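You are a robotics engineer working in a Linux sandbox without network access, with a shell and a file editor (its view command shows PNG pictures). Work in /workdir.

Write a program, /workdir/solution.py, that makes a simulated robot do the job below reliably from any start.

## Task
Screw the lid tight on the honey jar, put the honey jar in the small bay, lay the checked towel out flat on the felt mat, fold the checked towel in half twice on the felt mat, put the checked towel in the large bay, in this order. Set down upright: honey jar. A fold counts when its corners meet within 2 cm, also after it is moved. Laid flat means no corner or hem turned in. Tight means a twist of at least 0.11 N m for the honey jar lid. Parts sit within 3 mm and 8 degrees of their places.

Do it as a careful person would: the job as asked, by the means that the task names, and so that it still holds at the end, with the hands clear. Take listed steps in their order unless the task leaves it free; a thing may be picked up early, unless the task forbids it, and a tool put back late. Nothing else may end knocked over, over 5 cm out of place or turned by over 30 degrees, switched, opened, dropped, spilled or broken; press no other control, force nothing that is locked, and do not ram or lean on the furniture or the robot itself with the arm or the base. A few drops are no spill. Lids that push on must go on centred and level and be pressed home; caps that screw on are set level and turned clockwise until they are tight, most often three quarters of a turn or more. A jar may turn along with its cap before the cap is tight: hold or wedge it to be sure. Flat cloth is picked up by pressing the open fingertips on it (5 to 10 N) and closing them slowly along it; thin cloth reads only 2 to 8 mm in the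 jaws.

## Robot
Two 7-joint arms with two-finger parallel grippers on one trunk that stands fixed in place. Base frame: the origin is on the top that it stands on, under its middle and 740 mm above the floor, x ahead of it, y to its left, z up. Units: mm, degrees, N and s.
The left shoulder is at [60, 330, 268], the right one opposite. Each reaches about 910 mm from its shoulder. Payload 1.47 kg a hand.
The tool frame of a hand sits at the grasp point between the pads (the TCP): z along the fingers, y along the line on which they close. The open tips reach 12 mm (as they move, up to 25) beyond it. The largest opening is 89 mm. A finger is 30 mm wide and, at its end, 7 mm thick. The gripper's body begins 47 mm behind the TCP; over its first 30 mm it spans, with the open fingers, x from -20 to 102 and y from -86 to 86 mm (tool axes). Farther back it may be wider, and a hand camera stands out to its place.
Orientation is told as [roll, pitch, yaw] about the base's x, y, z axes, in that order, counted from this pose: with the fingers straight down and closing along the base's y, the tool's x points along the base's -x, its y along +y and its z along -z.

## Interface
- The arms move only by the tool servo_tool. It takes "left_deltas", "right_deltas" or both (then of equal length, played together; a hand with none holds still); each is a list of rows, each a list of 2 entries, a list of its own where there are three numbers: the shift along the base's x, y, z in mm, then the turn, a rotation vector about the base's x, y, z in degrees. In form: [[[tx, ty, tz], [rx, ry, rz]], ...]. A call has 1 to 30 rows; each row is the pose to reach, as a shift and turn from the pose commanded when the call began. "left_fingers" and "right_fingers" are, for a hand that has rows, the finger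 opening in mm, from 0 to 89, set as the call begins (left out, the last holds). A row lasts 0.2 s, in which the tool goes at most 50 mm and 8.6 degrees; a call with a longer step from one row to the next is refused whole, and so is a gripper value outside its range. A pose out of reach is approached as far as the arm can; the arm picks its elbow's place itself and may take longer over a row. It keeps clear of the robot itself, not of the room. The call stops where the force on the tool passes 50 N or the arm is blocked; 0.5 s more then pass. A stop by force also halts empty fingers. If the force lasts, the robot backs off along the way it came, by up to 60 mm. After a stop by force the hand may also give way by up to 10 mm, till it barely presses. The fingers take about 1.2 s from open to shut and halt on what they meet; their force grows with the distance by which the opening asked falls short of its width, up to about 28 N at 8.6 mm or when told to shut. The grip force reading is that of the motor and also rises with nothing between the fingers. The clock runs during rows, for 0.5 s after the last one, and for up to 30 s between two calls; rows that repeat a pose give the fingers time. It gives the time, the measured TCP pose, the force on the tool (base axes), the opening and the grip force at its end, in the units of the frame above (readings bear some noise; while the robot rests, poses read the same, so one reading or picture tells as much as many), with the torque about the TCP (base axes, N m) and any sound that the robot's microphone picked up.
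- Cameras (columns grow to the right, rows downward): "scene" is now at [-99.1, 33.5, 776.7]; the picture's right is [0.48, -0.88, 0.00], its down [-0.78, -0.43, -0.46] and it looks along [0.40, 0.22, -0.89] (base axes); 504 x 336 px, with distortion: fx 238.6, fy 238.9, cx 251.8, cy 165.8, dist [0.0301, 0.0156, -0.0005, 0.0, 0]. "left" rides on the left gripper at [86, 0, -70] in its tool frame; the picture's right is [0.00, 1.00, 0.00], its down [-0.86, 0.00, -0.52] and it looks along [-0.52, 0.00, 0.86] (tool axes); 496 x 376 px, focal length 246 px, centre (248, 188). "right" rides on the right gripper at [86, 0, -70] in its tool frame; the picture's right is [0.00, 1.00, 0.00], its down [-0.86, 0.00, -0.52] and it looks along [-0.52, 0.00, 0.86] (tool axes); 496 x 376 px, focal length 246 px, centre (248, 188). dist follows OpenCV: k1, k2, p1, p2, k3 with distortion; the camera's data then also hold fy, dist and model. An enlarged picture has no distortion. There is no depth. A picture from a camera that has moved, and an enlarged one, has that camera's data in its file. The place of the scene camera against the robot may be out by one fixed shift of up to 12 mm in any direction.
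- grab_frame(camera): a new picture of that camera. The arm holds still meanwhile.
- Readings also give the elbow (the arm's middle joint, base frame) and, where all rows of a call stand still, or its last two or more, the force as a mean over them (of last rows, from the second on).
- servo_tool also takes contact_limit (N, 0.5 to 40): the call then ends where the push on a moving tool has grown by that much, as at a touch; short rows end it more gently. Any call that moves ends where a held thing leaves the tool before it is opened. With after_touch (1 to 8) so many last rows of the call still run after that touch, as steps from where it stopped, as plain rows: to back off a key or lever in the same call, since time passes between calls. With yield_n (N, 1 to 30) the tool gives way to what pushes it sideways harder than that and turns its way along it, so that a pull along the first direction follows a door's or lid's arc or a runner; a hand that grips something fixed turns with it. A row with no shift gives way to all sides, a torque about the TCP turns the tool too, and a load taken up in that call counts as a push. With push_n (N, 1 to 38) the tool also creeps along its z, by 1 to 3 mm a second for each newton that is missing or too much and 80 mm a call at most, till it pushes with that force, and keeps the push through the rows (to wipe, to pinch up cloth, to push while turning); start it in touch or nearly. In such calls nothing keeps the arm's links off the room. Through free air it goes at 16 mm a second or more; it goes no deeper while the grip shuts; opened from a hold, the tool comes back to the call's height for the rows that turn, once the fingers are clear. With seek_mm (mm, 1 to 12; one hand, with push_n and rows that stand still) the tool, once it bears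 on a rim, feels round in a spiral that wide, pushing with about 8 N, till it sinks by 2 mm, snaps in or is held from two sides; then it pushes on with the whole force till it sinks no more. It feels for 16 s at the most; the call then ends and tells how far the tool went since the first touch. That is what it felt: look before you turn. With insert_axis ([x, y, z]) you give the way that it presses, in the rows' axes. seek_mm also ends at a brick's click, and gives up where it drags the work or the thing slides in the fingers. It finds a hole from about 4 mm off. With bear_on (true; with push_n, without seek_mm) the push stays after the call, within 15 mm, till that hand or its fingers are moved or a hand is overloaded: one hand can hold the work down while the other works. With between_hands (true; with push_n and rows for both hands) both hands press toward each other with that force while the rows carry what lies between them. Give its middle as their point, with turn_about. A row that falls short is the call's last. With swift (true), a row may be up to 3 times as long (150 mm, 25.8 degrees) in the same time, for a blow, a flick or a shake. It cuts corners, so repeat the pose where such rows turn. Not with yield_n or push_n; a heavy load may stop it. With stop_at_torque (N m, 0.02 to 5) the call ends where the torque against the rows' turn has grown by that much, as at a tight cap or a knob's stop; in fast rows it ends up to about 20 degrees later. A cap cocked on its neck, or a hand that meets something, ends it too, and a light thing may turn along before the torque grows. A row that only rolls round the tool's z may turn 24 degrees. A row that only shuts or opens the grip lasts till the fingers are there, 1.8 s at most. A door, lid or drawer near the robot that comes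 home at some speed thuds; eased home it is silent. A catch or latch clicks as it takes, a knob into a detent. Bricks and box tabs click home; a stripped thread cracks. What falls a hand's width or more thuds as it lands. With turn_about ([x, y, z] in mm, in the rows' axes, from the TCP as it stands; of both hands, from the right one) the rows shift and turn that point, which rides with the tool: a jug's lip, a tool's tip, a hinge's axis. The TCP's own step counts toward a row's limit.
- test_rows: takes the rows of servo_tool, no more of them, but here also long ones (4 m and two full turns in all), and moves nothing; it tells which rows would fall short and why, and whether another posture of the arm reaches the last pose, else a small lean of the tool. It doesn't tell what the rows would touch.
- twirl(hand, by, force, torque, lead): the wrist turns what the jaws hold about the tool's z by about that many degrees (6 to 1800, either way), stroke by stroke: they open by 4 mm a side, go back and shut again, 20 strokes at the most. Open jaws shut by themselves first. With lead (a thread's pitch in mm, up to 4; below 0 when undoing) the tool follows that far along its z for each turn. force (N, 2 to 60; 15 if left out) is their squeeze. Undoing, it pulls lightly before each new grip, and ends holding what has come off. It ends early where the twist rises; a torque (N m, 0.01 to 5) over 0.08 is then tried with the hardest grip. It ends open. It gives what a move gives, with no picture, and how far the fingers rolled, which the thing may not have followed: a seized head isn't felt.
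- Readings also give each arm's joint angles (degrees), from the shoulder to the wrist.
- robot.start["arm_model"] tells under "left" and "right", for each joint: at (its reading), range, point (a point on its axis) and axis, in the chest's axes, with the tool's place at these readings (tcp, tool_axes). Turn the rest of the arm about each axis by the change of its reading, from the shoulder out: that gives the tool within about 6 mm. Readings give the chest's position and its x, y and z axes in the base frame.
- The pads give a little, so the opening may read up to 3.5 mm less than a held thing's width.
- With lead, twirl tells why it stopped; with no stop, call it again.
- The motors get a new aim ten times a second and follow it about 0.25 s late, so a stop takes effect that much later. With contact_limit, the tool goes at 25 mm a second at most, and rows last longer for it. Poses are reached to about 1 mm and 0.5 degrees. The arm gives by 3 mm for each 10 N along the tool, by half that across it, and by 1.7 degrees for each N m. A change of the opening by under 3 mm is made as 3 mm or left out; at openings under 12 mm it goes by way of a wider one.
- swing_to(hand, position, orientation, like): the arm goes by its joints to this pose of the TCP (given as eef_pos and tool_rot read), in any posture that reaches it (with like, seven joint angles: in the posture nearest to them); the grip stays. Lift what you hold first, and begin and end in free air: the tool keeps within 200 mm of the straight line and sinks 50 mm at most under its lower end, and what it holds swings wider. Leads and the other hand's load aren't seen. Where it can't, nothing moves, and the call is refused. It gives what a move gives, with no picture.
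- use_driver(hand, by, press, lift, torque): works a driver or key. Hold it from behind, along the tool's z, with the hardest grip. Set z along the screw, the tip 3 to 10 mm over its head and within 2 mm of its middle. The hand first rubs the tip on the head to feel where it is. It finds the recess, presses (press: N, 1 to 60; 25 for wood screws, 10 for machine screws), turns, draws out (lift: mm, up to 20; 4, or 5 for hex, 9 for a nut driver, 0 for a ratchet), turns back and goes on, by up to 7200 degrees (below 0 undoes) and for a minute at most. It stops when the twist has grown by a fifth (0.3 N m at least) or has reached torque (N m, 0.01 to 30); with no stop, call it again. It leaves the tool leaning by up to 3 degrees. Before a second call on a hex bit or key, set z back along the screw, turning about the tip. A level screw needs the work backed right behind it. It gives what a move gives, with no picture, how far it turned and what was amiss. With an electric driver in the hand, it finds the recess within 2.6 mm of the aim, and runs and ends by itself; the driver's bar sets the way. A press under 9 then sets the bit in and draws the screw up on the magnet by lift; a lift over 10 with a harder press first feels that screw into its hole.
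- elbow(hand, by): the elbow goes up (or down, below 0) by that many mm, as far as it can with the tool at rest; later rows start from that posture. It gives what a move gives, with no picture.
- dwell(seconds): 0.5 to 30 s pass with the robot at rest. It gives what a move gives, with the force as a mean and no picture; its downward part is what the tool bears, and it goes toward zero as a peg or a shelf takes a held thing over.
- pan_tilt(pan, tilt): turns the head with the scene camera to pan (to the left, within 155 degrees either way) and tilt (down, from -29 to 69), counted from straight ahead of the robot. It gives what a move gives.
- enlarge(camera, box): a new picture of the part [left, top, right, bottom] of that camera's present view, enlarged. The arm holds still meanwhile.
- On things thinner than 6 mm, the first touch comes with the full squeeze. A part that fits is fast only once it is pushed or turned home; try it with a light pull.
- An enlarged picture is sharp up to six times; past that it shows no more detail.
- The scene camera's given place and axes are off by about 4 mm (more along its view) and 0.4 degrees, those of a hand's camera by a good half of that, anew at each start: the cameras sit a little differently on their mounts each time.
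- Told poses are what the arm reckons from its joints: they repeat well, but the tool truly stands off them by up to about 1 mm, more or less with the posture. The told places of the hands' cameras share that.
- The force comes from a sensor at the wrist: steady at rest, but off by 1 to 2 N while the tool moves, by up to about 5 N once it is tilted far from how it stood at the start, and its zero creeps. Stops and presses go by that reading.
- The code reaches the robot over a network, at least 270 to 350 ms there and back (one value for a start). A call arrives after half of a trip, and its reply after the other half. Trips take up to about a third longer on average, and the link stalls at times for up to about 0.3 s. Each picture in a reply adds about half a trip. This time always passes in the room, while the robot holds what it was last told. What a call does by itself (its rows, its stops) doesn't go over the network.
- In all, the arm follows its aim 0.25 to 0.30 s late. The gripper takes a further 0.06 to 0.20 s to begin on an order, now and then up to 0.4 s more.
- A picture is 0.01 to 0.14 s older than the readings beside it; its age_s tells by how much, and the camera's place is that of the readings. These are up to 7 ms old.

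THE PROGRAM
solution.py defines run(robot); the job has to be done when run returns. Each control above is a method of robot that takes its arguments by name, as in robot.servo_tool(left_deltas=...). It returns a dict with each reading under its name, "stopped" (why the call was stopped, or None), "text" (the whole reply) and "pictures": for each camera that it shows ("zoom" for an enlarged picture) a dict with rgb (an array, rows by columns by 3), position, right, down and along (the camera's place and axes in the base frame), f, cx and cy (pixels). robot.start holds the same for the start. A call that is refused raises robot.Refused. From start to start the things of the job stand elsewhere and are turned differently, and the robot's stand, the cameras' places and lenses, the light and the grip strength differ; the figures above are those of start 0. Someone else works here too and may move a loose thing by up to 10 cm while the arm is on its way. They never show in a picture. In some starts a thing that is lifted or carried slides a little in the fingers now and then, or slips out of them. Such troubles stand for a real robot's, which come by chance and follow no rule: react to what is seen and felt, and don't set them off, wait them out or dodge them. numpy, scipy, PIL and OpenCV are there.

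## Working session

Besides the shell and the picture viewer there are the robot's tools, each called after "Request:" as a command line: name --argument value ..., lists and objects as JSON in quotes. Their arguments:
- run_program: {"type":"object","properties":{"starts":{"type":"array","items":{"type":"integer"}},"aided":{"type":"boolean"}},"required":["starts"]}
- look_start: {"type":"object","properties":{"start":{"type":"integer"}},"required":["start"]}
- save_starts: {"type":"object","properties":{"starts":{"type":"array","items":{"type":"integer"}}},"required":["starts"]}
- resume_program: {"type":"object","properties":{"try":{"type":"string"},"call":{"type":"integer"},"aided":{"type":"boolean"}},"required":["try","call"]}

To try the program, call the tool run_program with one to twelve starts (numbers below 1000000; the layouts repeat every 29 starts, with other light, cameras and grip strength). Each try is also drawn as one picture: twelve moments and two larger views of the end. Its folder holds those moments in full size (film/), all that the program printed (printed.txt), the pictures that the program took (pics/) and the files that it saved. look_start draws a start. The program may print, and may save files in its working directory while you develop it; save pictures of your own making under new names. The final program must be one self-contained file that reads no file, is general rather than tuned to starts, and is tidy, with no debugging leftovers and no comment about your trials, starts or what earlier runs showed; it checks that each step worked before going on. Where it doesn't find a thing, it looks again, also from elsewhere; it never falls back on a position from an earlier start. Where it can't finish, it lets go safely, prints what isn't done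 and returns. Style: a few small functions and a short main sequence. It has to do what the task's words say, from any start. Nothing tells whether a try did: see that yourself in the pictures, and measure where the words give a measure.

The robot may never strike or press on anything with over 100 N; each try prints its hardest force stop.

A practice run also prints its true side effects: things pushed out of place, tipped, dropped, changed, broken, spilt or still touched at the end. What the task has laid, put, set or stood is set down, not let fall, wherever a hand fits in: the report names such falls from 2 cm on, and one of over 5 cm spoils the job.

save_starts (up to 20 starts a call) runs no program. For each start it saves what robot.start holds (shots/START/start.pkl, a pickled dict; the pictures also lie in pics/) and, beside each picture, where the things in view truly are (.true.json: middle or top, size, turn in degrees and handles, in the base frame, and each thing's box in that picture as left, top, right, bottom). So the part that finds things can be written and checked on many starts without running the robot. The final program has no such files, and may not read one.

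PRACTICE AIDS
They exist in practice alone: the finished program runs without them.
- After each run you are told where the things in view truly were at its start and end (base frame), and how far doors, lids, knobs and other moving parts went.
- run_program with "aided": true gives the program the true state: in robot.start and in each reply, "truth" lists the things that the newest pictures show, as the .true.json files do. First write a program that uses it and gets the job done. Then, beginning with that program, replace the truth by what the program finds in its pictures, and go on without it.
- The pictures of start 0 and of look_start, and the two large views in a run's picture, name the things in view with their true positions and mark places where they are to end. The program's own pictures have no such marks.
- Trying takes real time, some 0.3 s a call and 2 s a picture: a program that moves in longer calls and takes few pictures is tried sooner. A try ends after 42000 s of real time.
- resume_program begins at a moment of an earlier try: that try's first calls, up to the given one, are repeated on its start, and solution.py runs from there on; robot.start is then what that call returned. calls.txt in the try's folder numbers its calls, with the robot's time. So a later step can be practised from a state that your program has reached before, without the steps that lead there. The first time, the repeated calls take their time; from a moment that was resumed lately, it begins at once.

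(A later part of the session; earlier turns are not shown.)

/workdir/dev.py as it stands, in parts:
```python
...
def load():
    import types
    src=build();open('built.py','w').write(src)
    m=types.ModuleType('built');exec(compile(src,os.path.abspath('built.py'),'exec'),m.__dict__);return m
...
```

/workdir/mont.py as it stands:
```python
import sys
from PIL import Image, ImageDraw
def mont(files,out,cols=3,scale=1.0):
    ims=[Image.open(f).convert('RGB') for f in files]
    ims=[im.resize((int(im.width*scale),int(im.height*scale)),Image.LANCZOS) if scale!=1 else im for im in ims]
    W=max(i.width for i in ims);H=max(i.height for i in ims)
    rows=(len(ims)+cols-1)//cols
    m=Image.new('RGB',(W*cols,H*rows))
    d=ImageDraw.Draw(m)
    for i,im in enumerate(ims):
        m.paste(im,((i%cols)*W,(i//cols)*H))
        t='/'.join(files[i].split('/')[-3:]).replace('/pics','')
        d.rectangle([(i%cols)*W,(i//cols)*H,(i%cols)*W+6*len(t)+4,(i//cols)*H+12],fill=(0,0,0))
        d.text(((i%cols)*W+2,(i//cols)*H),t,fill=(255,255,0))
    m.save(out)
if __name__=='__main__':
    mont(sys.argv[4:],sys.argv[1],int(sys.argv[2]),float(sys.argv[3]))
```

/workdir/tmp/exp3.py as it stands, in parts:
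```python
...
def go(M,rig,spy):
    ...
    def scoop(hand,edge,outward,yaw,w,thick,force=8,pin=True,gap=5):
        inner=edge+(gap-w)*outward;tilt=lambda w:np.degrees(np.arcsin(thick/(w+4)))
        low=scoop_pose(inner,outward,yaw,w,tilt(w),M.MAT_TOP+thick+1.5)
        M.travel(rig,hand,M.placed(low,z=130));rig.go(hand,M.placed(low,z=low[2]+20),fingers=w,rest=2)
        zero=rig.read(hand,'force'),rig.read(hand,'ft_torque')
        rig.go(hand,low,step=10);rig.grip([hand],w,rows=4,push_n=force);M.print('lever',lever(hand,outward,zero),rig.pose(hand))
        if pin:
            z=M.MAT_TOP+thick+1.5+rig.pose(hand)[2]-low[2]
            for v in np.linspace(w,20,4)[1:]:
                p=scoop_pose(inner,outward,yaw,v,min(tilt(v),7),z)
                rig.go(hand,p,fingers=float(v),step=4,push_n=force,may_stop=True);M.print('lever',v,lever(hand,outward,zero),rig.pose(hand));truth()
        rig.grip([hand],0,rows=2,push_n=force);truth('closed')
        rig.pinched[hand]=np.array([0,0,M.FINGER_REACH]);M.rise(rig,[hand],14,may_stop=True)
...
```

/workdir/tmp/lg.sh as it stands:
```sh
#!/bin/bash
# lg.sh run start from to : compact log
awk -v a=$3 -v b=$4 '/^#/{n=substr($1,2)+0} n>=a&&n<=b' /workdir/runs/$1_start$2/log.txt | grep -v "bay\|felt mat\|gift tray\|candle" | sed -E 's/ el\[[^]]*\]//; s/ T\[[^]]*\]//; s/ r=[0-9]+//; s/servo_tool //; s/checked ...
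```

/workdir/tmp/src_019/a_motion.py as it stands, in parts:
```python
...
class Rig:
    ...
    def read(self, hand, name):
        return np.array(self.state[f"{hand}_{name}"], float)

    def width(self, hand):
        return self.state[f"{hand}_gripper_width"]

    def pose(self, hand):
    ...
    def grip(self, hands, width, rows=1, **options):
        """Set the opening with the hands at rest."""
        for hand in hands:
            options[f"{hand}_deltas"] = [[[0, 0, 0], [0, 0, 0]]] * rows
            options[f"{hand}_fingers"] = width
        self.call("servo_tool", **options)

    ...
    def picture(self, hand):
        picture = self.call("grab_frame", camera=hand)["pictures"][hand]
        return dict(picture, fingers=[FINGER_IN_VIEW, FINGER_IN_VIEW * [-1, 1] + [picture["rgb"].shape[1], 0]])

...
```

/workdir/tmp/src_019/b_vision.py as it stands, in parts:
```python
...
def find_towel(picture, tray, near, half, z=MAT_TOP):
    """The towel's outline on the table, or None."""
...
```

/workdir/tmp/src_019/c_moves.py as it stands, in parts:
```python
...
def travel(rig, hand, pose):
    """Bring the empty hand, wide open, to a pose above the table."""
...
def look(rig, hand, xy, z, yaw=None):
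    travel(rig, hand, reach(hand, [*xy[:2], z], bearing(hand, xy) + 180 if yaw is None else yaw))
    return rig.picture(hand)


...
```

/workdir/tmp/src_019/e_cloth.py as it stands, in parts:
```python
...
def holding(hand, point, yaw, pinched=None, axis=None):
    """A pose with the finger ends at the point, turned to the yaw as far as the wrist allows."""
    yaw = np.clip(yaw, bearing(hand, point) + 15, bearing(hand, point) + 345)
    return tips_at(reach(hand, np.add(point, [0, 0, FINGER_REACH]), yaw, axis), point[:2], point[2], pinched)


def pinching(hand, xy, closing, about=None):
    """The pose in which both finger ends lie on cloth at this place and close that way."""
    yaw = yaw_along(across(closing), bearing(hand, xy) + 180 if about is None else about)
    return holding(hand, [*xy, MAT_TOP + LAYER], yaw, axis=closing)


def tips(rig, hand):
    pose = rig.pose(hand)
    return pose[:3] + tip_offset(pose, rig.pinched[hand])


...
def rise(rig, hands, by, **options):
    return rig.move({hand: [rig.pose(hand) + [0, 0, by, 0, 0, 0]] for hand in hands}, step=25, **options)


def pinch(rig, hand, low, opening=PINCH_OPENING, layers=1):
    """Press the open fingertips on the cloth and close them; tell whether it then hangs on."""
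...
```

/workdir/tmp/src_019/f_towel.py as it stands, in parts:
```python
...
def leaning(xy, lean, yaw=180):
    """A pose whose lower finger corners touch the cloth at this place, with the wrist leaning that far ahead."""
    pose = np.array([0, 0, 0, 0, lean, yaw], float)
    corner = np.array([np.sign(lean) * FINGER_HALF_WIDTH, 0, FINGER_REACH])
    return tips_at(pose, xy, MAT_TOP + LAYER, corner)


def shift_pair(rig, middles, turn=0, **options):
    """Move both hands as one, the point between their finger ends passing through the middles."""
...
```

```bash
cd /workdir; cut -c1-170 runs/024_start3/log.txt | tail -14; python3 - <<'E'
s=open('/workdir/tmp/exp3.py').read()
s=s.replace("rig.go(hand,p,fingers=float(v),step=4,push_n=force);","rig.go(hand,p,fingers=float(v),step=4,push_n=force,may_stop=True);")
open('/workdir/tmp/exp3.py','w').write(s)
E
cat > tmp/queue.json <<'E'
[{"kind":"scoop","w":60,"thick":1.8,"pin":false},{"kind":"scoop","w":60,"thick":1.8}]
E
```

```text
      l [489.1 120.1  26.8] [ -3   0 -90] F[0.1 0.7 0.7] T[-0.1, 0.02, 0.01] w=58.0/0.1 el[205 263 520] j7=114
#4 t=346.9 r=35 servo_tool scoop<run push_n=8 left_fingers=58
      l [490.2 119.8  25.3] [ -2   0 -90] F[-0.1  2.   8.1] T[-0.04, -0.05, 0.01] w=58.9/2.1 el[205 263 519] j7=114
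>>> lever (np.float64(16.356312835889163), np.float64(7.8)) [490.2 119.8  25.3  -0.    2.2 270. ]
#5 t=348.2 r=50 servo_tool scoop<run left_fingers=45.333333333333336 push_n=8
      l [486.2 119.6  27.6] [ -3   0 -90] F[5.1 1.6 6.8] T[-0.02, -0.23, -0.05] w=46.5/3.1 el[202 264 521] j7=114
      * checked towel [[511, 347, 6], [513, -106, 5], [512, -110, 4], [512, 347, 4]] open=0.52 top=13
>>> lever 45.333333333333336 (np.float64(29.76164943292323), np.float64(6.5)) [486.2 119.6  27.6  -0.1   2.7 270.1]
>>>  [[511, 347, 6], [513, -106, 5], [512, -110, 4], [512, 347, 4]] 0.52 13.0 w 46.5 88.7
#6 t=350.0 r=70 servo_tool scoop<run left_fingers=32.66666666666667 push_n=8
      l [478.1 120.2  29.1] [ -4   0 -90] F[0.2 1.  0.4] T[-0.14, 0.02, 0.02] w=33.2/0.0 el[200 265 523] j7=114
      ! stopped in row 3 (left hand): the held thing left the tool; the commanded pose is now the measured one
      * checked towel [[512, 346, 6], [514, -104, 5], [513, -107, 4], [512, 345, 4]] open=0.51 top=22
>>> TROUBLE stopped in row 3 (left hand): the held thing left the tool; the commanded pose is now the measured one ['go', 'scoop', 'go', 'move']
```

Request:
resume_program --try "019_start3" --call 164 --aided true

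```text
start 3: the program ran to its end; ended at 354 s after 8 calls; force stops 0; side effects: gift towel is still touched; picture: runs/027_start3/film.png
truly, at the start (base frame, mm): honey jar middle [442.0, -174.0, 31.0], turned -157.0 degrees; honey jar lid middle [188.0, -174.0, 6.0], turned -61.0 degrees; small bay top [477.0, 585.0, 6.0], turned 90.0 degrees; checked towel middle [339.0, 221.0, 26.0], its own corners [[237.0, 115.0, 5.0], [281.0, 251.0, 4.0], [437.0, 284.0, 4.0], [399.0, 149.0, 22.0]], 25% lying open; felt mat top [315.0, 160.0, 3.0], turned 90.0 degrees; large bay top [280.0, 585.0, 6.0], turned 90.0 degrees; gift tray middle [325.0, 585.0, 20.0], turned -90.0 degrees
truly, at the end (base frame, mm): honey jar middle [479.0, 583.0, 37.0], turned -129.0 degrees; honey jar lid middle [479.0, 583.0, 64.0], turned 54.0 degrees; small bay top [477.0, 585.0, 6.0], turned 90.0 degrees; checked towel middle [452.0, 121.0, 20.0], its own corners [[554.0, 298.0, 1.0], [543.0, -49.0, 1.0], [513.0, -107.0, 4.0], [511.0, 343.0, 11.0]], 46% lying open; felt mat top [315.0, 160.0, 3.0], turned 90.0 degrees; large bay top [280.0, 585.0, 6.0], turned 90.0 degrees
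13:45:51
{'kind': 'scoop', 'w': 60, 'thick': 1.8, 'pin': False}
lever (np.float64(-9.913750759309059), np.float64(8.2)) [488.8 119.4  24.6  -0.    1.5 270. ]
closed [[518, 345, 6], [514, -103, 5], [513, -107, 4], [513, 344, 4]] 0.45 23.0 w 11.5 88.7
lifted [[554, 298, 1], [543, -49, 1], [513, -107, 4], [511, 343, 11]] 0.46 104.0 w 11.5 88.7
13:47:43
```

Request:
resume_program --try "019_start3" --call 164 --aided true

```text
start 3: the program ran to its end; ended at 357 s after 11 calls; force stops 0; side effects: gift towel is still touched; picture: runs/028_start3/film.png
truly, at the start (base frame, mm): honey jar middle [442.0, -174.0, 31.0], turned -157.0 degrees; honey jar lid middle [188.0, -174.0, 6.0], turned -61.0 degrees; small bay top [477.0, 585.0, 6.0], turned 90.0 degrees; checked towel middle [339.0, 221.0, 26.0], its own corners [[237.0, 115.0, 5.0], [281.0, 251.0, 4.0], [437.0, 284.0, 4.0], [399.0, 149.0, 22.0]], 25% lying open; felt mat top [315.0, 160.0, 3.0], turned 90.0 degrees; large bay top [280.0, 585.0, 6.0], turned 90.0 degrees; gift tray middle [325.0, 585.0, 20.0], turned -90.0 degrees
truly, at the end (base frame, mm): honey jar middle [479.0, 583.0, 37.0], turned -129.0 degrees; honey jar lid middle [479.0, 583.0, 64.0], turned 54.0 degrees; small bay top [477.0, 585.0, 6.0], turned 90.0 degrees; checked towel middle [441.0, 122.0, 20.0], its own corners [[540.0, 301.0, 1.0], [539.0, -53.0, 1.0], [514.0, -102.0, 4.0], [512.0, 337.0, 10.0]], 47% lying open; felt mat top [315.0, 160.0, 3.0], turned 90.0 degrees; large bay top [280.0, 585.0, 6.0], turned 90.0 degrees
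13:49:06
{'kind': 'scoop', 'w': 60, 'thick': 1.8}
lever (np.float64(-2.032658447848671), np.float64(8.5)) [488.5 119.9  24.5   0.    1.7 269.9]
lever 46.666666666666664 (np.float64(-3.4831025223562957), np.float64(8.399999999999999)) [481.6 119.7  27.4   0.2   2.1 270. ]
 [[512, 346, 6], [513, -105, 5], [512, -109, 4], [512, 346, 4]] 0.52 19.0 w 44.3 88.7
lever 33.33333333333333 (np.float64(-5.414824404852627), np.float64(6.7)) [476.3 119.8  28.6  -0.2   2.6 270. ]
 [[512, 345, 6], [514, -104, 5], [513, -108, 4], [512, 345, 4]] 0.5 22.0 w 33.2 88.7
lever 20.0 (np.float64(5.00518947689516), np.float64(7.7)) [469.6 120.   28.9  -0.2   3.8 270.3]
 [[514, 341, 5], [515, -99, 5], [514, -103, 4], [513, 340, 4]] 0.48 22.0 w 20.1 88.7
closed [[514, 341, 5], [515, -99, 5], [514, -103, 4], [513, 340, 4]] 0.47 23.0 w 12.1 88.7
lifted [[540, 301, 1], [539, -53, 1], [514, -102, 4], [512, 337, 10]] 0.47 102.0 w 11.2 88.7
13:52:29
```

```bash
cd /workdir; python3 mont.py tmp/m.png 2 1.4 runs/025_start3/my/*zoom.png runs/026_start3/my/*zoom.png runs/027_start3/my/*zoom.png runs/028_start3/my/*zoom.png; cut -c1-170 runs/028_start3/log.txt | tail -14
```

```text
>>> lever 20.0 (np.float64(5.00518947689516), np.float64(7.7)) [469.6 120.   28.9  -0.2   3.8 270.3]
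>>>  [[514, 341, 5], [515, -99, 5], [514, -103, 4], [513, 340, 4]] 0.48 22.0 w 20.1 88.7
#8 t=354.1 r=163 servo_tool scoop<run push_n=8 left_fingers=0
      l [469.9 119.9  29.1] [ -4   0 -90] F[3.6 0.7 7.6] T[-0.12, 0.02, 0.02] w=12.1/20.5 el[190 258 526] j7=113
      * checked towel [[514, 341, 5], [515, -99, 5], [514, -103, 4], [513, 340, 4]] open=0.47 top=23
>>> closed [[514, 341, 5], [515, -99, 5], [514, -103, 4], [513, 340, 4]] 0.47 23.0 w 12.1 88.7
#9 t=355.1 r=180 servo_tool rise<scoop 
      l [465.8 120.2  37.5] [ -4   0 -90] F[0.6 0.9 0.4] T[-0.12, 0.06, 0.02] w=11.2/19.9 el[185 261 529] j7=113
      * checked towel [[514, 340, 5], [515, -97, 5], [514, -101, 4], [514, 339, 4]] open=0.47 top=31
#10 t=356.6 r=197 servo_tool rise<run 
      l [465.6 120.9 107.7] [ -4   0 -90] F[0.5 0.7 0. ] T[-0.09, 0.07, 0.01] w=11.2/19.6 el[149 282 548] j7=114
      * checked towel [[540, 301, 1], [539, -53, 1], [514, -102, 4], [512, 337, 10]] open=0.47 top=102
>>> lifted [[540, 301, 1], [539, -53, 1], [514, -102, 4], [512, 337, 10]] 0.47 102.0 w 11.2 88.7
#11 t=356.6 r=203 enlarge run<<module> camera=left box=[124, 60, 372, 300]
```

View /workdir/tmp/m.png

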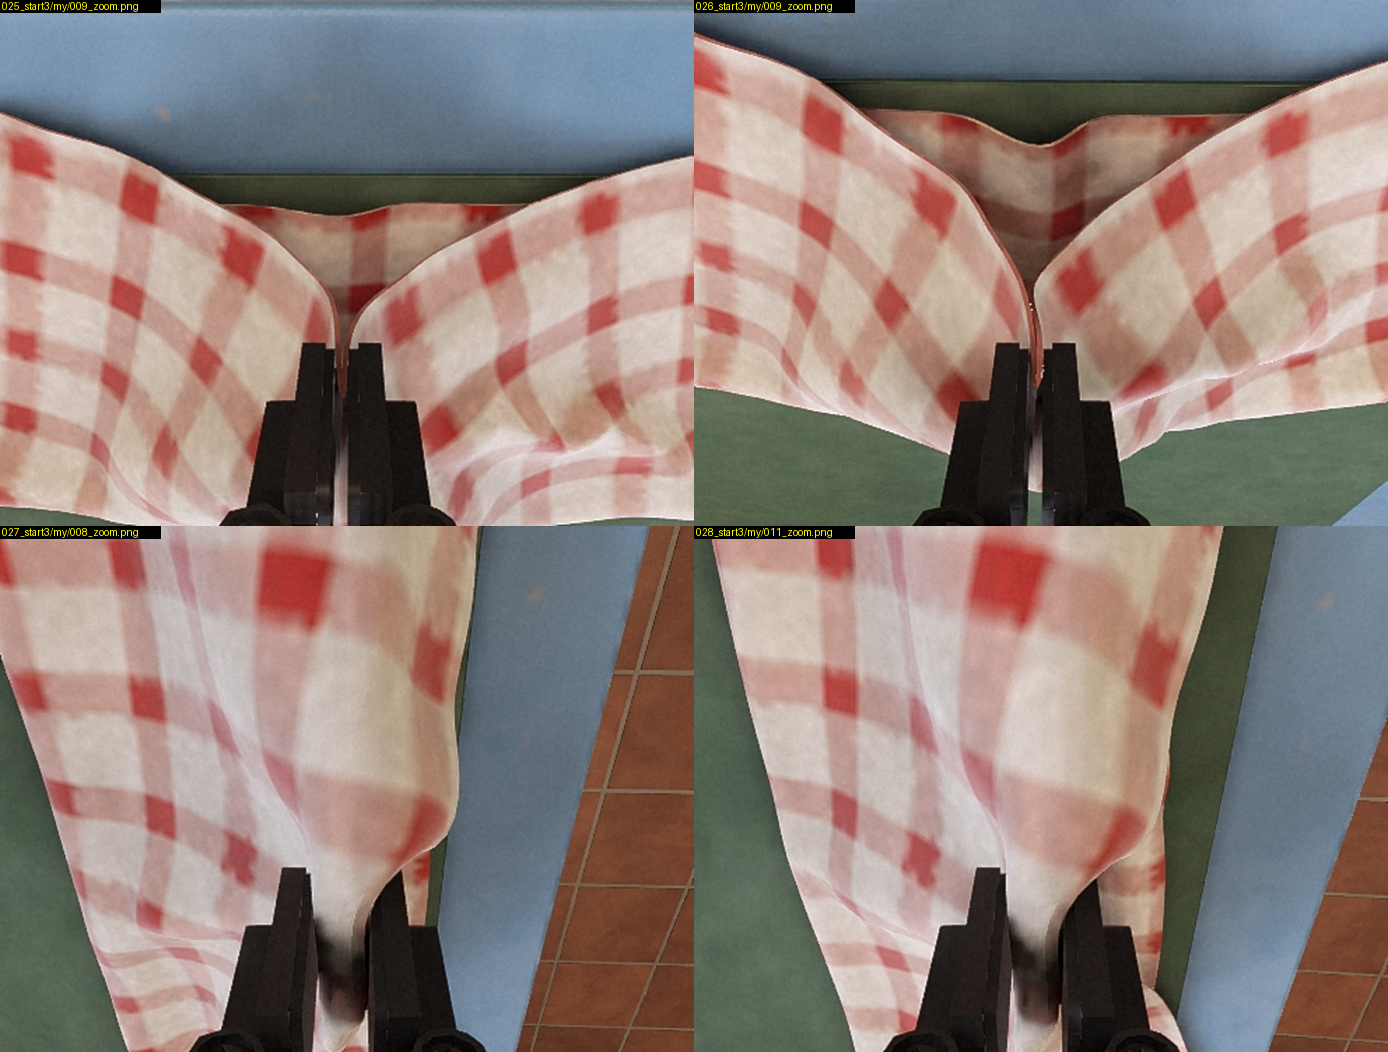

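```bash
cd /workdir; cp tmp/exp3.py tmp/exp3_a.py; cat > tmp/exp3.py <<'E'
import numpy as np,json
from scipy.spatial.transform import Rotation as R
X,Y=np.eye(2)
def boxes(M):
    def box(c,size):
        c=np.array(c[:2]);return M.Box([c+np.array(size)/2*[a,b] for a in(1,-1) for b in(1,-1)])
    return box([315,160],M.MAT_SIZE),box([325,585],M.TRAY_SIZE)
def short(w): return 13*(max(w-22,0)/67)**2
def d(x=0,y=0,z=0,rx=0,ry=0,rz=0):return np.array([x,y,z,rx,ry,rz],float)
def go(M,rig,spy):
    Q=json.load(open('/workdir/tmp/queue.json'));job=Q.pop(0);json.dump(Q,open('/workdir/tmp/queue.json','w'));M.print(job)
    mat,tray=boxes(M)
    def C():return np.array(spy.truth['checked towel']['own_corners'])
    def truth(tag=''):
        t=spy.truth['checked towel'];M.print(tag,C().astype(int).tolist(),t['lies_open'],t['top_z'],'w',rig.width('left'),rig.width('right'))
    def lean_back(xy,lean,yaw=360):
        p=M.leaning(xy,-lean);p[5]=yaw;return p
    if job['kind']=='three':
        hem=np.array([512.,120]);crease=hem-162.5*X
        M.travel(rig,'left',M.holding('left',[*(hem+30*X),150],180))
        low=lean_back(hem-job['d']*X,job['lean'])
        M.travel(rig,'right',low+d(-60,-40,120))
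        M.pinch(rig,'right',low);truth('top pinched');p0=rig.pose('right')
        rig.go('right',p0+d(-12,0,35),p0+d(-38,0,62),step=25);truth('top lifted');rig.picture('left')
        M.pinch(rig,'left',M.pinching('left',hem+(15-job['overlap'])*X,Y,180));truth('bottom pinched');rig.picture('left')
        rig.go('right',p0+d(-14,0,35),p0+d(-job['overlap']+3,0,4),step=20);truth('top back');rig.picture('left')
        rig.grip(['right'],36,rows=2);rig.go('right',rig.pose('right')+d(-30,0,45),may_stop=True);truth('top released');rig.picture('left')
        o=M.find_towel(rig.picture('right'),tray,crease,120,7)
        crease[0]=o[np.abs(o[:,1]-120)<20,0].min();M.print('crease',crease)
        low=lean_back(crease+6*X,12)
        M.pinch(rig,'right',low);truth('crease pinched')
        x,y,_=(M.tips(rig,'left')+M.tips(rig,'right'))/2
        M.shift_pair(rig,[[x,y,60]],step=30)
        rig.go('right',rig.pose('right')-d(20),contact_limit=2,may_stop=True);truth('taut');M.print(M.tips(rig,'left'),M.tips(rig,'right'))
        x,y,_=(M.tips(rig,'left')+M.tips(rig,'right'))/2
        M.shift_pair(rig,[[x,y,240]],step=30);truth('hang');rig.picture('left');rig.picture('right')
        x-=25
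        M.shift_pair(rig,[[x,y+100,235]],rest=2)
        M.shift_pair(rig,[[x,y-30,140],[x,y-140,40],[x,y-170,M.MAT_TOP+12]],step=25);truth('laid')
        rig.grip(M.HANDS,30,rows=3);M.rise(rig,M.HANDS,45,may_stop=True);M.rise(rig,M.HANDS,25,may_stop=True)
        rig.go('right',rig.pose('right')+d(-30,-120,70));M.look(rig,'left',(x+20,y-50),220,180);truth('end')
E
cat > tmp/queue.json <<'E'
[{"kind":"three","d":60,"lean":28,"overlap":9}]
E
```

```text
(no output)
```

Request:
resume_program --try "019_start3" --call 164 --aided true

```text
start 3: the program crashed; ended at 378 s after 23 calls; force stops 0; side effects: none; picture: runs/029_start3/film.png
truly, at the start (base frame, mm): honey jar middle [442.0, -174.0, 31.0], turned -157.0 degrees; honey jar lid middle [188.0, -174.0, 6.0], turned -61.0 degrees; small bay top [477.0, 585.0, 6.0], turned 90.0 degrees; checked towel middle [339.0, 221.0, 26.0], its own corners [[237.0, 115.0, 5.0], [281.0, 251.0, 4.0], [437.0, 284.0, 4.0], [399.0, 149.0, 22.0]], 25% lying open; felt mat top [315.0, 160.0, 3.0], turned 90.0 degrees; large bay top [280.0, 585.0, 6.0], turned 90.0 degrees; gift tray middle [325.0, 585.0, 20.0], turned -90.0 degrees
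truly, at the end (base frame, mm): honey jar middle [479.0, 583.0, 37.0], turned -129.0 degrees; honey jar lid middle [479.0, 583.0, 64.0], turned 54.0 degrees; small bay top [477.0, 585.0, 6.0], turned 90.0 degrees; checked towel middle [437.0, 122.0, 8.0], its own corners [[534.0, 288.0, 5.0], [531.0, -52.0, 5.0], [531.0, -56.0, 4.0], [528.0, 297.0, 5.0]], 44% lying open; felt mat top [315.0, 160.0, 3.0], turned 90.0 degrees
13:58:11
{'kind': 'three', 'd': 60, 'lean': 28, 'overlap': 9}
top pinched [[524, 322, 6], [522, -82, 5], [521, -86, 4], [518, 331, 6]] 0.47 52.0 w 88.7 4.0
top lifted [[533, 285, 5], [531, -50, 5], [531, -54, 4], [528, 295, 5]] 0.43 113.0 w 88.7 4.0
bottom pinched [[533, 285, 5], [531, -50, 5], [531, -53, 4], [528, 295, 5]] 0.43 112.0 w 43.7 4.0
top back [[534, 288, 5], [531, -52, 5], [531, -56, 4], [528, 297, 5]] 0.43 54.0 w 43.7 4.0
top released [[534, 288, 5], [531, -52, 5], [531, -56, 4], [528, 297, 5]] 0.44 49.0 w 43.7 36.0
Traceback (most recent call last):
  File "solution.py", line 8, in run
    try:exp3.go(M,rig,spy)
        ~~~~~~~^^^^^^^^^^^
  File "/workdir/tmp/exp3.py", line 29, in go
    crease[0]=o[np.abs(o[:,1]-120)<20,0].min();M.print('crease',crease)
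                       ~^^^^^
TypeError: 'NoneType' object is not subscriptable
```

```bash
cd /workdir; python3 mont.py tmp/m.png 3 1.2 runs/029_start3/my/*.png; bash tmp/lg.sh 029 3 1 16 | cut -c1-260
```

```text
#1 t=341.5 swing_to travel<run   l [542.8 120.2 174.1] [ 0 0 -180] F[0.3 0.5 1. ] w=88.7/0.0 j7=24  * honey jar [479,583,37] yaw=-129 tilt=0  * honey jar lid [479,583,64] yaw=54 tilt=0  * [[511,348,6],[513,-106,5],[512,-110,4],[511,347,5]] open=0.52 top=11 
#2 t=344.8 swing_to travel<run   r [394.2 80.1 153.3] [ 0 -28 0] F[0. 0. 0.1] w=88.7/0.1 j7=-95 
#3 t=346.6 press<pinch right=44  r [453.8 119.3 107.2] [ 0 -28 0] F[ 0.1 0. -0.1] w=44.0/0.0 j7=-100 
#4 t=348.2 press<pinch   r [453.4 120.5 33.6] [ 0 -28 0] F[ 0.1 -0.1 0. ] w=44.0/0.0 j7=-94 
#5 t=349.7 press<pinch push_n=7 right=44  r [456.7 122. 31. ] [ 0 -28 0] F[-2.9 -1.7 6.9] w=44.3/0.9 j7=-94 
#6 t=355.8 pinch<run push_n=7 right=0  r [458. 121.1 31.9] [ 0 -28 0] F[-0.9 -2.3 8. ] w=4.3/5.1 j7=-94  * [[523,324,6],[522,-82,5],[521,-86,4],[517,333,6]] open=0.47 top=44 
#7 t=357.0 rise<pinch   r [456.5 120.5 41.1] [ 0 -28 0] F[ 0.2 0. -0.3] w=4.0/4.2 j7=-95  * [[524,322,6],[522,-82,5],[521,-86,4],[518,331,6]] open=0.47 top=52 >>> top pinched [[524,322,6],[522,-82,5],[521,-86,4],[518,331,6]] 0.47 52.0 w 88.7 4.0 
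#8 t=358.7 run<<module>   r [418.9 120.3 103. ] [ 0 -28 0] F[ 0.3 -0.2 -0.4] w=4.0/4.9 j7=-94  * [[533,285,5],[531,-50,5],[531,-54,4],[528,295,5]] open=0.43 top=113 >>> top lifted [[533,285,5],[531,-50,5],[531,-54,4],[528,295,5]] 0.43 113.0 w 88.7 4.0 
#9 t=358.7 grab_frame run<<module> camera=left  * [[533,285,5],[531,-50,5],[531,-53,4],[528,295,5]] open=0.43 top=113 
#10 t=361.1 press<pinch left=44  l [517.6 120.1 104.2] [ 0 0 180] F[0.2 0.5 0.8] w=43.7/0.1 j7=24 
#11 t=362.6 press<pinch   l [518.7 119.6 29.4] [ 0 0 180] F[0.1 0.9 0.8] w=43.7/0.0 j7=24  * [[533,285,5],[531,-50,5],[531,-53,4],[528,295,5]] open=0.43 top=110 
#12 t=364.0 press<pinch push_n=7 left=44  l [518.5 119.5 26.6] [ 0 0 180] F[-3.3 2.4 9.4] w=44.3/1.8 j7=24  * [[533,285,5],[531,-50,5],[531,-53,4],[528,295,5]] open=0.43 top=108 
#13 t=366.3 pinch<run push_n=7 left=0  l [518.9 119.6 27.2] [ 0 0 180] F[0.1 1.7 6.4] w=0.0/18.0 j7=24  * [[533,285,5],[531,-50,5],[531,-53,4],[528,295,5]] open=0.43 top=110 
#14 t=367.4 rise<pinch   l [517.5 119.6 38.2] [ 0 0 180] F[0.5 0.8 0.6] w=0.0/17.8 j7=24  * [[533,285,5],[531,-50,5],[531,-53,4],[528,295,5]] open=0.43 top=112 
#15 t=369.4 release<pinch left=44  l [517.8 119.5 38.7] [ 0 0 180] F[0.5 0.9 0.6] w=43.7/0.1 j7=24 
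#16 t=370.7 rise<release   l [517.8 119.9 83.6] [ 0 0 180] F[0.6 1.1 0.5] w=43.7/0.0 j7=24 >>> bottom pinched [[533,285,5],[531,-50,5],[531,-53,4],[528,295,5]] 0.43 112.0 w 43.7 4.0 
```

View /workdir/tmp/m.png

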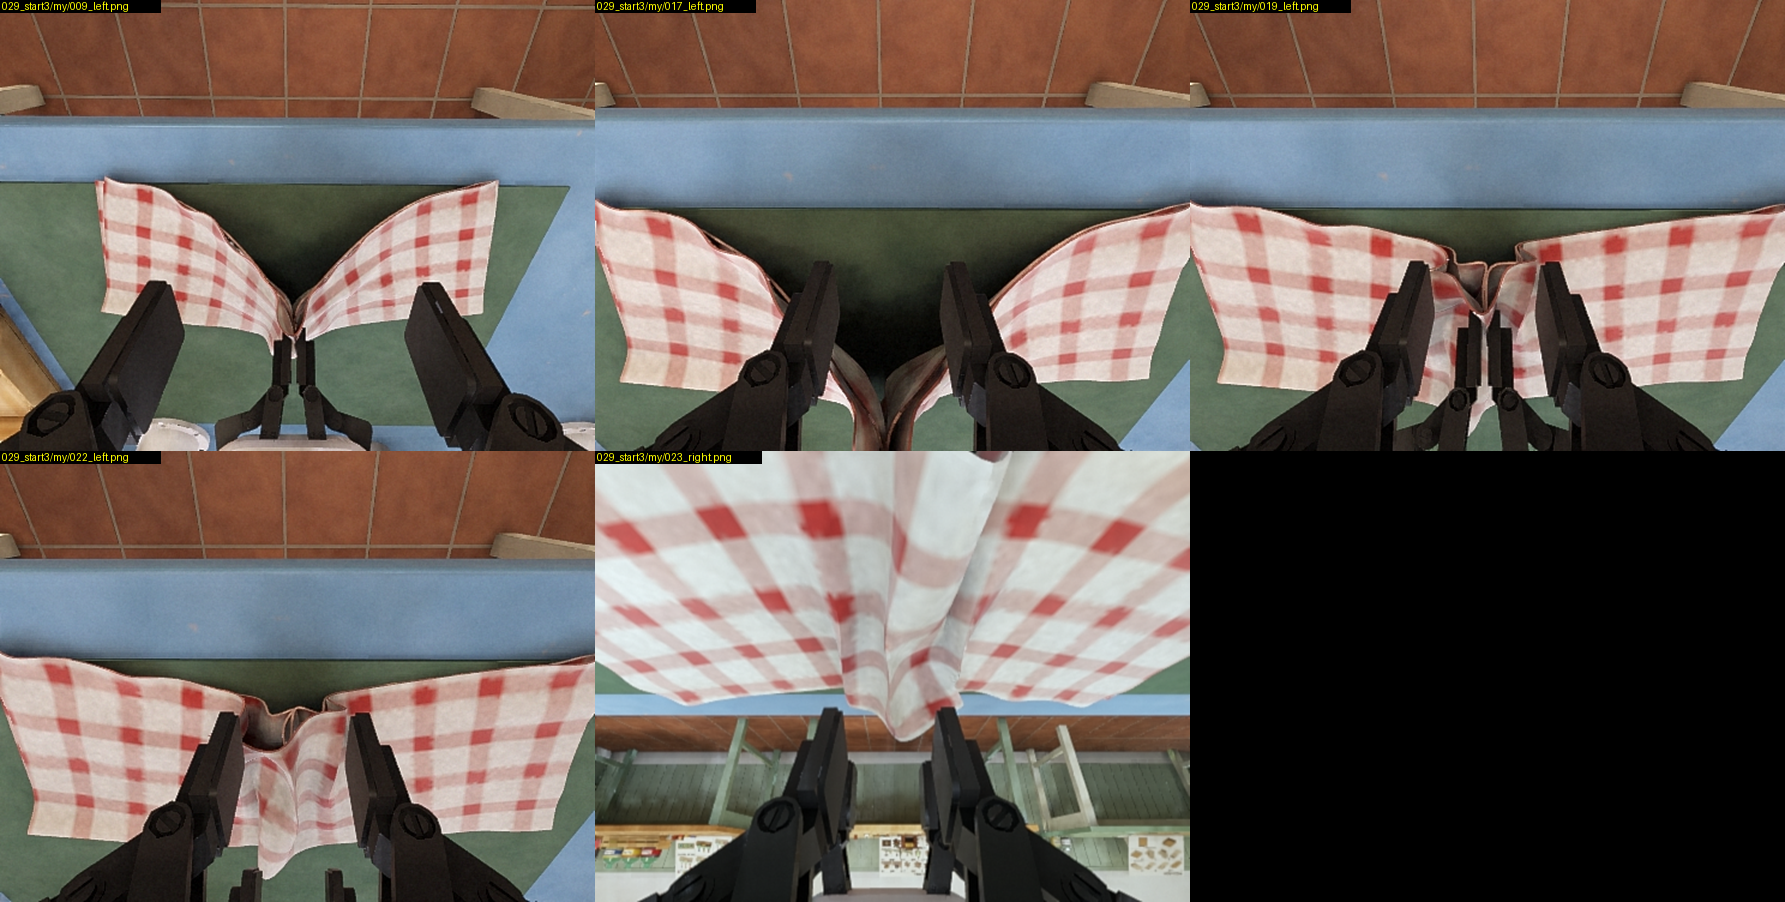

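```bash
cd /workdir; ls; wc -l src/*.py; cat src/a_motion.py
```

```text
__pycache__
dev.py
kin.py
lib.py
mont.py
pics
runs
shots
solution.py
src
start0
tmp
vis.py
  211 src/a_motion.py
  219 src/b_vision.py
   62 src/c_moves.py
  203 src/d_jar.py
  138 src/e_cloth.py
  256 src/f_towel.py
   40 src/g_main.py
 1129 total
"""Close the honey jar, stow it, then spread, fold and stow the checked towel."""
import cv2
import numpy as np
from scipy.spatial.transform import Rotation

HANDS = ("left", "right")
OTHER = {"left": "right", "right": "left"}
SIDE = {"left": 1, "right": -1}
SHOULDER = {hand: np.array([60.0, 330.0 * SIDE[hand], 268.0]) for hand in HANDS}
UPPER_ARM, FOREARM, WRIST_OFFSET, HAND_LENGTH = 297.6, 351.0, 76.0, 247.0
FINGER_REACH, FINGER_HALF_WIDTH = 24.5, 15.0
FINGERS_DOWN = np.diag([-1.0, 1.0, -1.0])
OPEN = 89
PEDESTALS = [(SHOULDER[hand][:2], 67, 0, 340) for hand in HANDS] + [(np.array([15.0, 0.0]), 85, 0, 340)]
FINGER_IN_VIEW = np.array([[0, 376], [0, 325], [55, 305], [118, 216], [158, 216], [170, 275], [145, 376]])

LID_WIDTH, LID_HEIGHT, LID_ON_JAR, JAR_HEIGHT, HONEY_LEVEL = 49.0, 12.0, 65.5, 62.0, 56.0
TOWEL_SIZE = (300.0, 450.0)
MAT_SIZE, MAT_TOP = (410.0, 550.0), 3.0
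TRAY_SIZE, TRAY_HEIGHT, TRAY_FLOOR = (400.0, 244.0), 40.0, 6.0
TRAY_DIVIDER, SMALL_BAY, LARGE_BAY = 107.0, 152.0, -45.0


class Trouble(Exception):
    """A step did not work."""


# ---------------------------------------------------------------- poses
# A pose is [x, y, z, tilt about x, tilt about y, yaw]: the hand points down,
# turns by the yaw, and is then tilted by that rotation vector.

def unit(v):
    return np.asarray(v, float) / max(np.linalg.norm(v), 1e-9)


def heading(v):
    return np.degrees(np.arctan2(v[1], v[0]))


def direction(angle):
    return np.array([np.cos(np.radians(angle)), np.sin(np.radians(angle))])


def bearing(hand, point):
    return heading(np.asarray(point[:2]) - SHOULDER[hand][:2])


def radius(hand, point):
    return np.linalg.norm(np.asarray(point[:2]) - SHOULDER[hand][:2])


def rotation(pose):
    tilt = Rotation.from_rotvec([pose[3], pose[4], 0], degrees=True)
    return tilt * Rotation.from_euler("z", pose[5], degrees=True)


def tool_axes(pose):
    return rotation(pose).as_matrix() @ FINGERS_DOWN


def placed(pose, xy=None, z=None):
    """The pose moved to another place or height, turned as before."""
    pose = np.array(pose, float)
    if xy is not None:
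        pose[:2] = xy[:2]
    if z is not None:
        pose[2] = z
    return pose


def across(v):
    return np.array([-v[1], v[0]])


def yaw_along(line, about):
    """The yaw nearest to `about` at which the fingers close across the line."""
    return about + (heading(line) - about + 90) % 180 - 90


def reach(hand, point, yaw, axis=None, lean=0):
    """A pose at the point, tilted about the axis no further from `lean` than the arm needs.

    The wrist must be neither too near the shoulder nor too far from it, and the
    elbow must stay ahead of the wall behind the robot.
    """
    out = np.append(direction(bearing(hand, point)), 0)
    axis = np.array([out[1], -out[0], 0]) if axis is None else np.append(axis[:2], 0)
    angles = np.arange(-60.0, 61.0)
    along = Rotation.from_rotvec(np.outer(angles, axis), degrees=True).apply([0, 0, -1])
    offset = out - (along @ out)[:, None] * along
    offset /= np.linalg.norm(offset, axis=1, keepdims=True)
    wrist = np.asarray(point) - HAND_LENGTH * along - WRIST_OFFSET * offset - SHOULDER[hand]
    span, level = np.linalg.norm(wrist, axis=1), np.hypot(wrist[:, 0], wrist[:, 1])
    bend = np.arccos(np.clip((UPPER_ARM**2 + span**2 - FOREARM**2) / (2 * UPPER_ARM * span), -1, 1))
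    rise = np.arctan2(wrist[:, 2], level) + bend
    elbow_x = SHOULDER[hand][0] + UPPER_ARM * np.cos(rise) * wrist[:, 0] / np.maximum(level, 1)
    strain = np.maximum(0, 165 - span) + np.maximum(0, span - 620) + np.maximum(0, -55 - elbow_x)
    strain += np.maximum(0, 100 - wrist @ out)
    angle = angles[np.argmin(strain + 0.05 * np.abs(angles - lean))]
    return np.array([*point, *(angle * axis[:2]), yaw], float)


def touching_point(pose):
    """Where on the finger ends, in the tool's axes, a hand in this pose bears on the table."""
    slant = np.clip(tool_axes(pose)[2, 0] / 0.3, -1, 1)
    return np.array([-0.6 * FINGER_HALF_WIDTH * slant, 0, FINGER_REACH])


def tip_offset(pose, point=None):
    """From the TCP to that point of the finger ends, taken at their lowest height."""
    axes = tool_axes(pose)
    offset = axes @ (touching_point(pose) if point is None else point)
    offset[2] = FINGER_REACH * axes[2, 2] - FINGER_HALF_WIDTH * abs(axes[2, 0])
    return offset


def tips_at(pose, xy, z, point=None):
    """The pose shifted so that the finger ends come to this place and height."""
    return np.append(np.append(xy, z) - tip_offset(pose, point), pose[3:])


# ---------------------------------------------------------------- the robot

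class Rig:
    """The robot with its latest readings, moved by absolute poses."""

    def __init__(self, robot):
        self.robot = robot
        self.state = dict(robot.start)
        self.taken = {}  # hand: the pose in which it took the jar or the lid
        self.pinched = {}  # hand: the point of its finger ends that holds the towel

    def call(self, name, **args):
        try:
            reply = getattr(self.robot, name)(**args)
        except self.robot.Refused as refusal:
            raise Trouble(f"{name} was refused: {refusal}")
        self.state.update(reply)
        return reply

    def read(self, hand, name):
        return np.array(self.state[f"{hand}_{name}"], float)

    def width(self, hand):
        return self.state[f"{hand}_gripper_width"]

    def pose(self, hand):
        point = self.read(hand, "eef_pos")
        turn = Rotation.from_euler("xyz", self.read(hand, "tool_rot"), degrees=True)
        up = turn.apply([0, 0, 1])
        axis = unit(np.cross([0, 0, 1], up))
        tilt = Rotation.from_rotvec(axis * np.arccos(np.clip(up[2], -1, 1)))
        yaw = heading((tilt.inv() * turn).apply([1, 0, 0]))
        wound = bearing(hand, point) + 180 + SIDE[hand] * self.read(hand, "joint angles")[6]
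        yaw = wound + (yaw - wound + 180) % 360 - 180
        return np.array([*point, *tilt.as_rotvec(degrees=True)[:2], yaw])

    def move(self, ways, fingers=None, step=45, turn=8, rest=0, may_stop=False, **options):
        """Take each hand through its list of poses, in step with the other."""
        rows = {hand: [self.pose(hand)] for hand in ways}
        for goals in zip(*ways.values()):
            gaps = [goal - rows[hand][-1] for hand, goal in zip(ways, goals)]
            count = max(max(np.linalg.norm(g[:3]) / step, np.linalg.norm(g[3:]) / turn) for g in gaps)
            for hand, goal in zip(ways, goals):
                rows[hand] += list(np.linspace(rows[hand][-1], goal, int(count) + 2)[1:])
        for hand in ways:
            rows[hand] += rows[hand][-1:] * rest
        for first in range(0, len(next(iter(rows.values()))) - 1, 30):
            args = {f"{hand}_fingers": width for hand, width in (fingers or {}).items()}
            for hand in ways:
                base, *poses = rows[hand][first:first + 31]
                args[f"{hand}_deltas"] = [self.row(base, pose) for pose in poses]
            stopped = self.call("servo_tool", **args, **options)["stopped"]
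            if stopped and not may_stop:
                raise Trouble(stopped)
            if stopped:
                return stopped
        return None

    @staticmethod
    def row(base, pose):
        turn = (rotation(pose) * rotation(base).inv()).as_rotvec(degrees=True)
        return [(pose[:3] - base[:3]).tolist(), turn.tolist()]

    def go(self, hand, *poses, fingers=None, **options):
        return self.move({hand: poses}, None if fingers is None else {hand: fingers}, **options)

    def grip(self, hands, width, rows=1, **options):
        """Set the opening with the hands at rest."""
        for hand in hands:
            options[f"{hand}_deltas"] = [[[0, 0, 0], [0, 0, 0]]] * rows
            options[f"{hand}_fingers"] = width
        self.call("servo_tool", **options)

    def swing(self, hand, pose, like=None):
        """Go to the pose by the joints, ending with the elbow up unless told otherwise."""
        angle = bearing(hand, pose)
        like = like or [-SIDE[hand] * angle, 0, 0, 130, 0, 60, SIDE[hand] * (pose[5] - angle - 180)]
        reply = self.call("swing_to", hand=hand, position=pose[:3].tolist(), like=[float(a) for a in like],
                          orientation=rotation(pose).as_euler("xyz", degrees=True).tolist())
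        if reply["stopped"]:
            raise Trouble(reply["stopped"])

    def picture(self, hand):
        picture = self.call("grab_frame", camera=hand)["pictures"][hand]
        return dict(picture, fingers=[FINGER_IN_VIEW, FINGER_IN_VIEW * [-1, 1] + [picture["rgb"].shape[1], 0]])

    def overview(self):
        """The table between the arms, as the head sees it."""
        self.call("pan_tilt", pan=0, tilt=60)
        return dict(self.call("enlarge", camera="scene", box=[156, 102, 348, 230])["pictures"]["zoom"], fingers=[])
```

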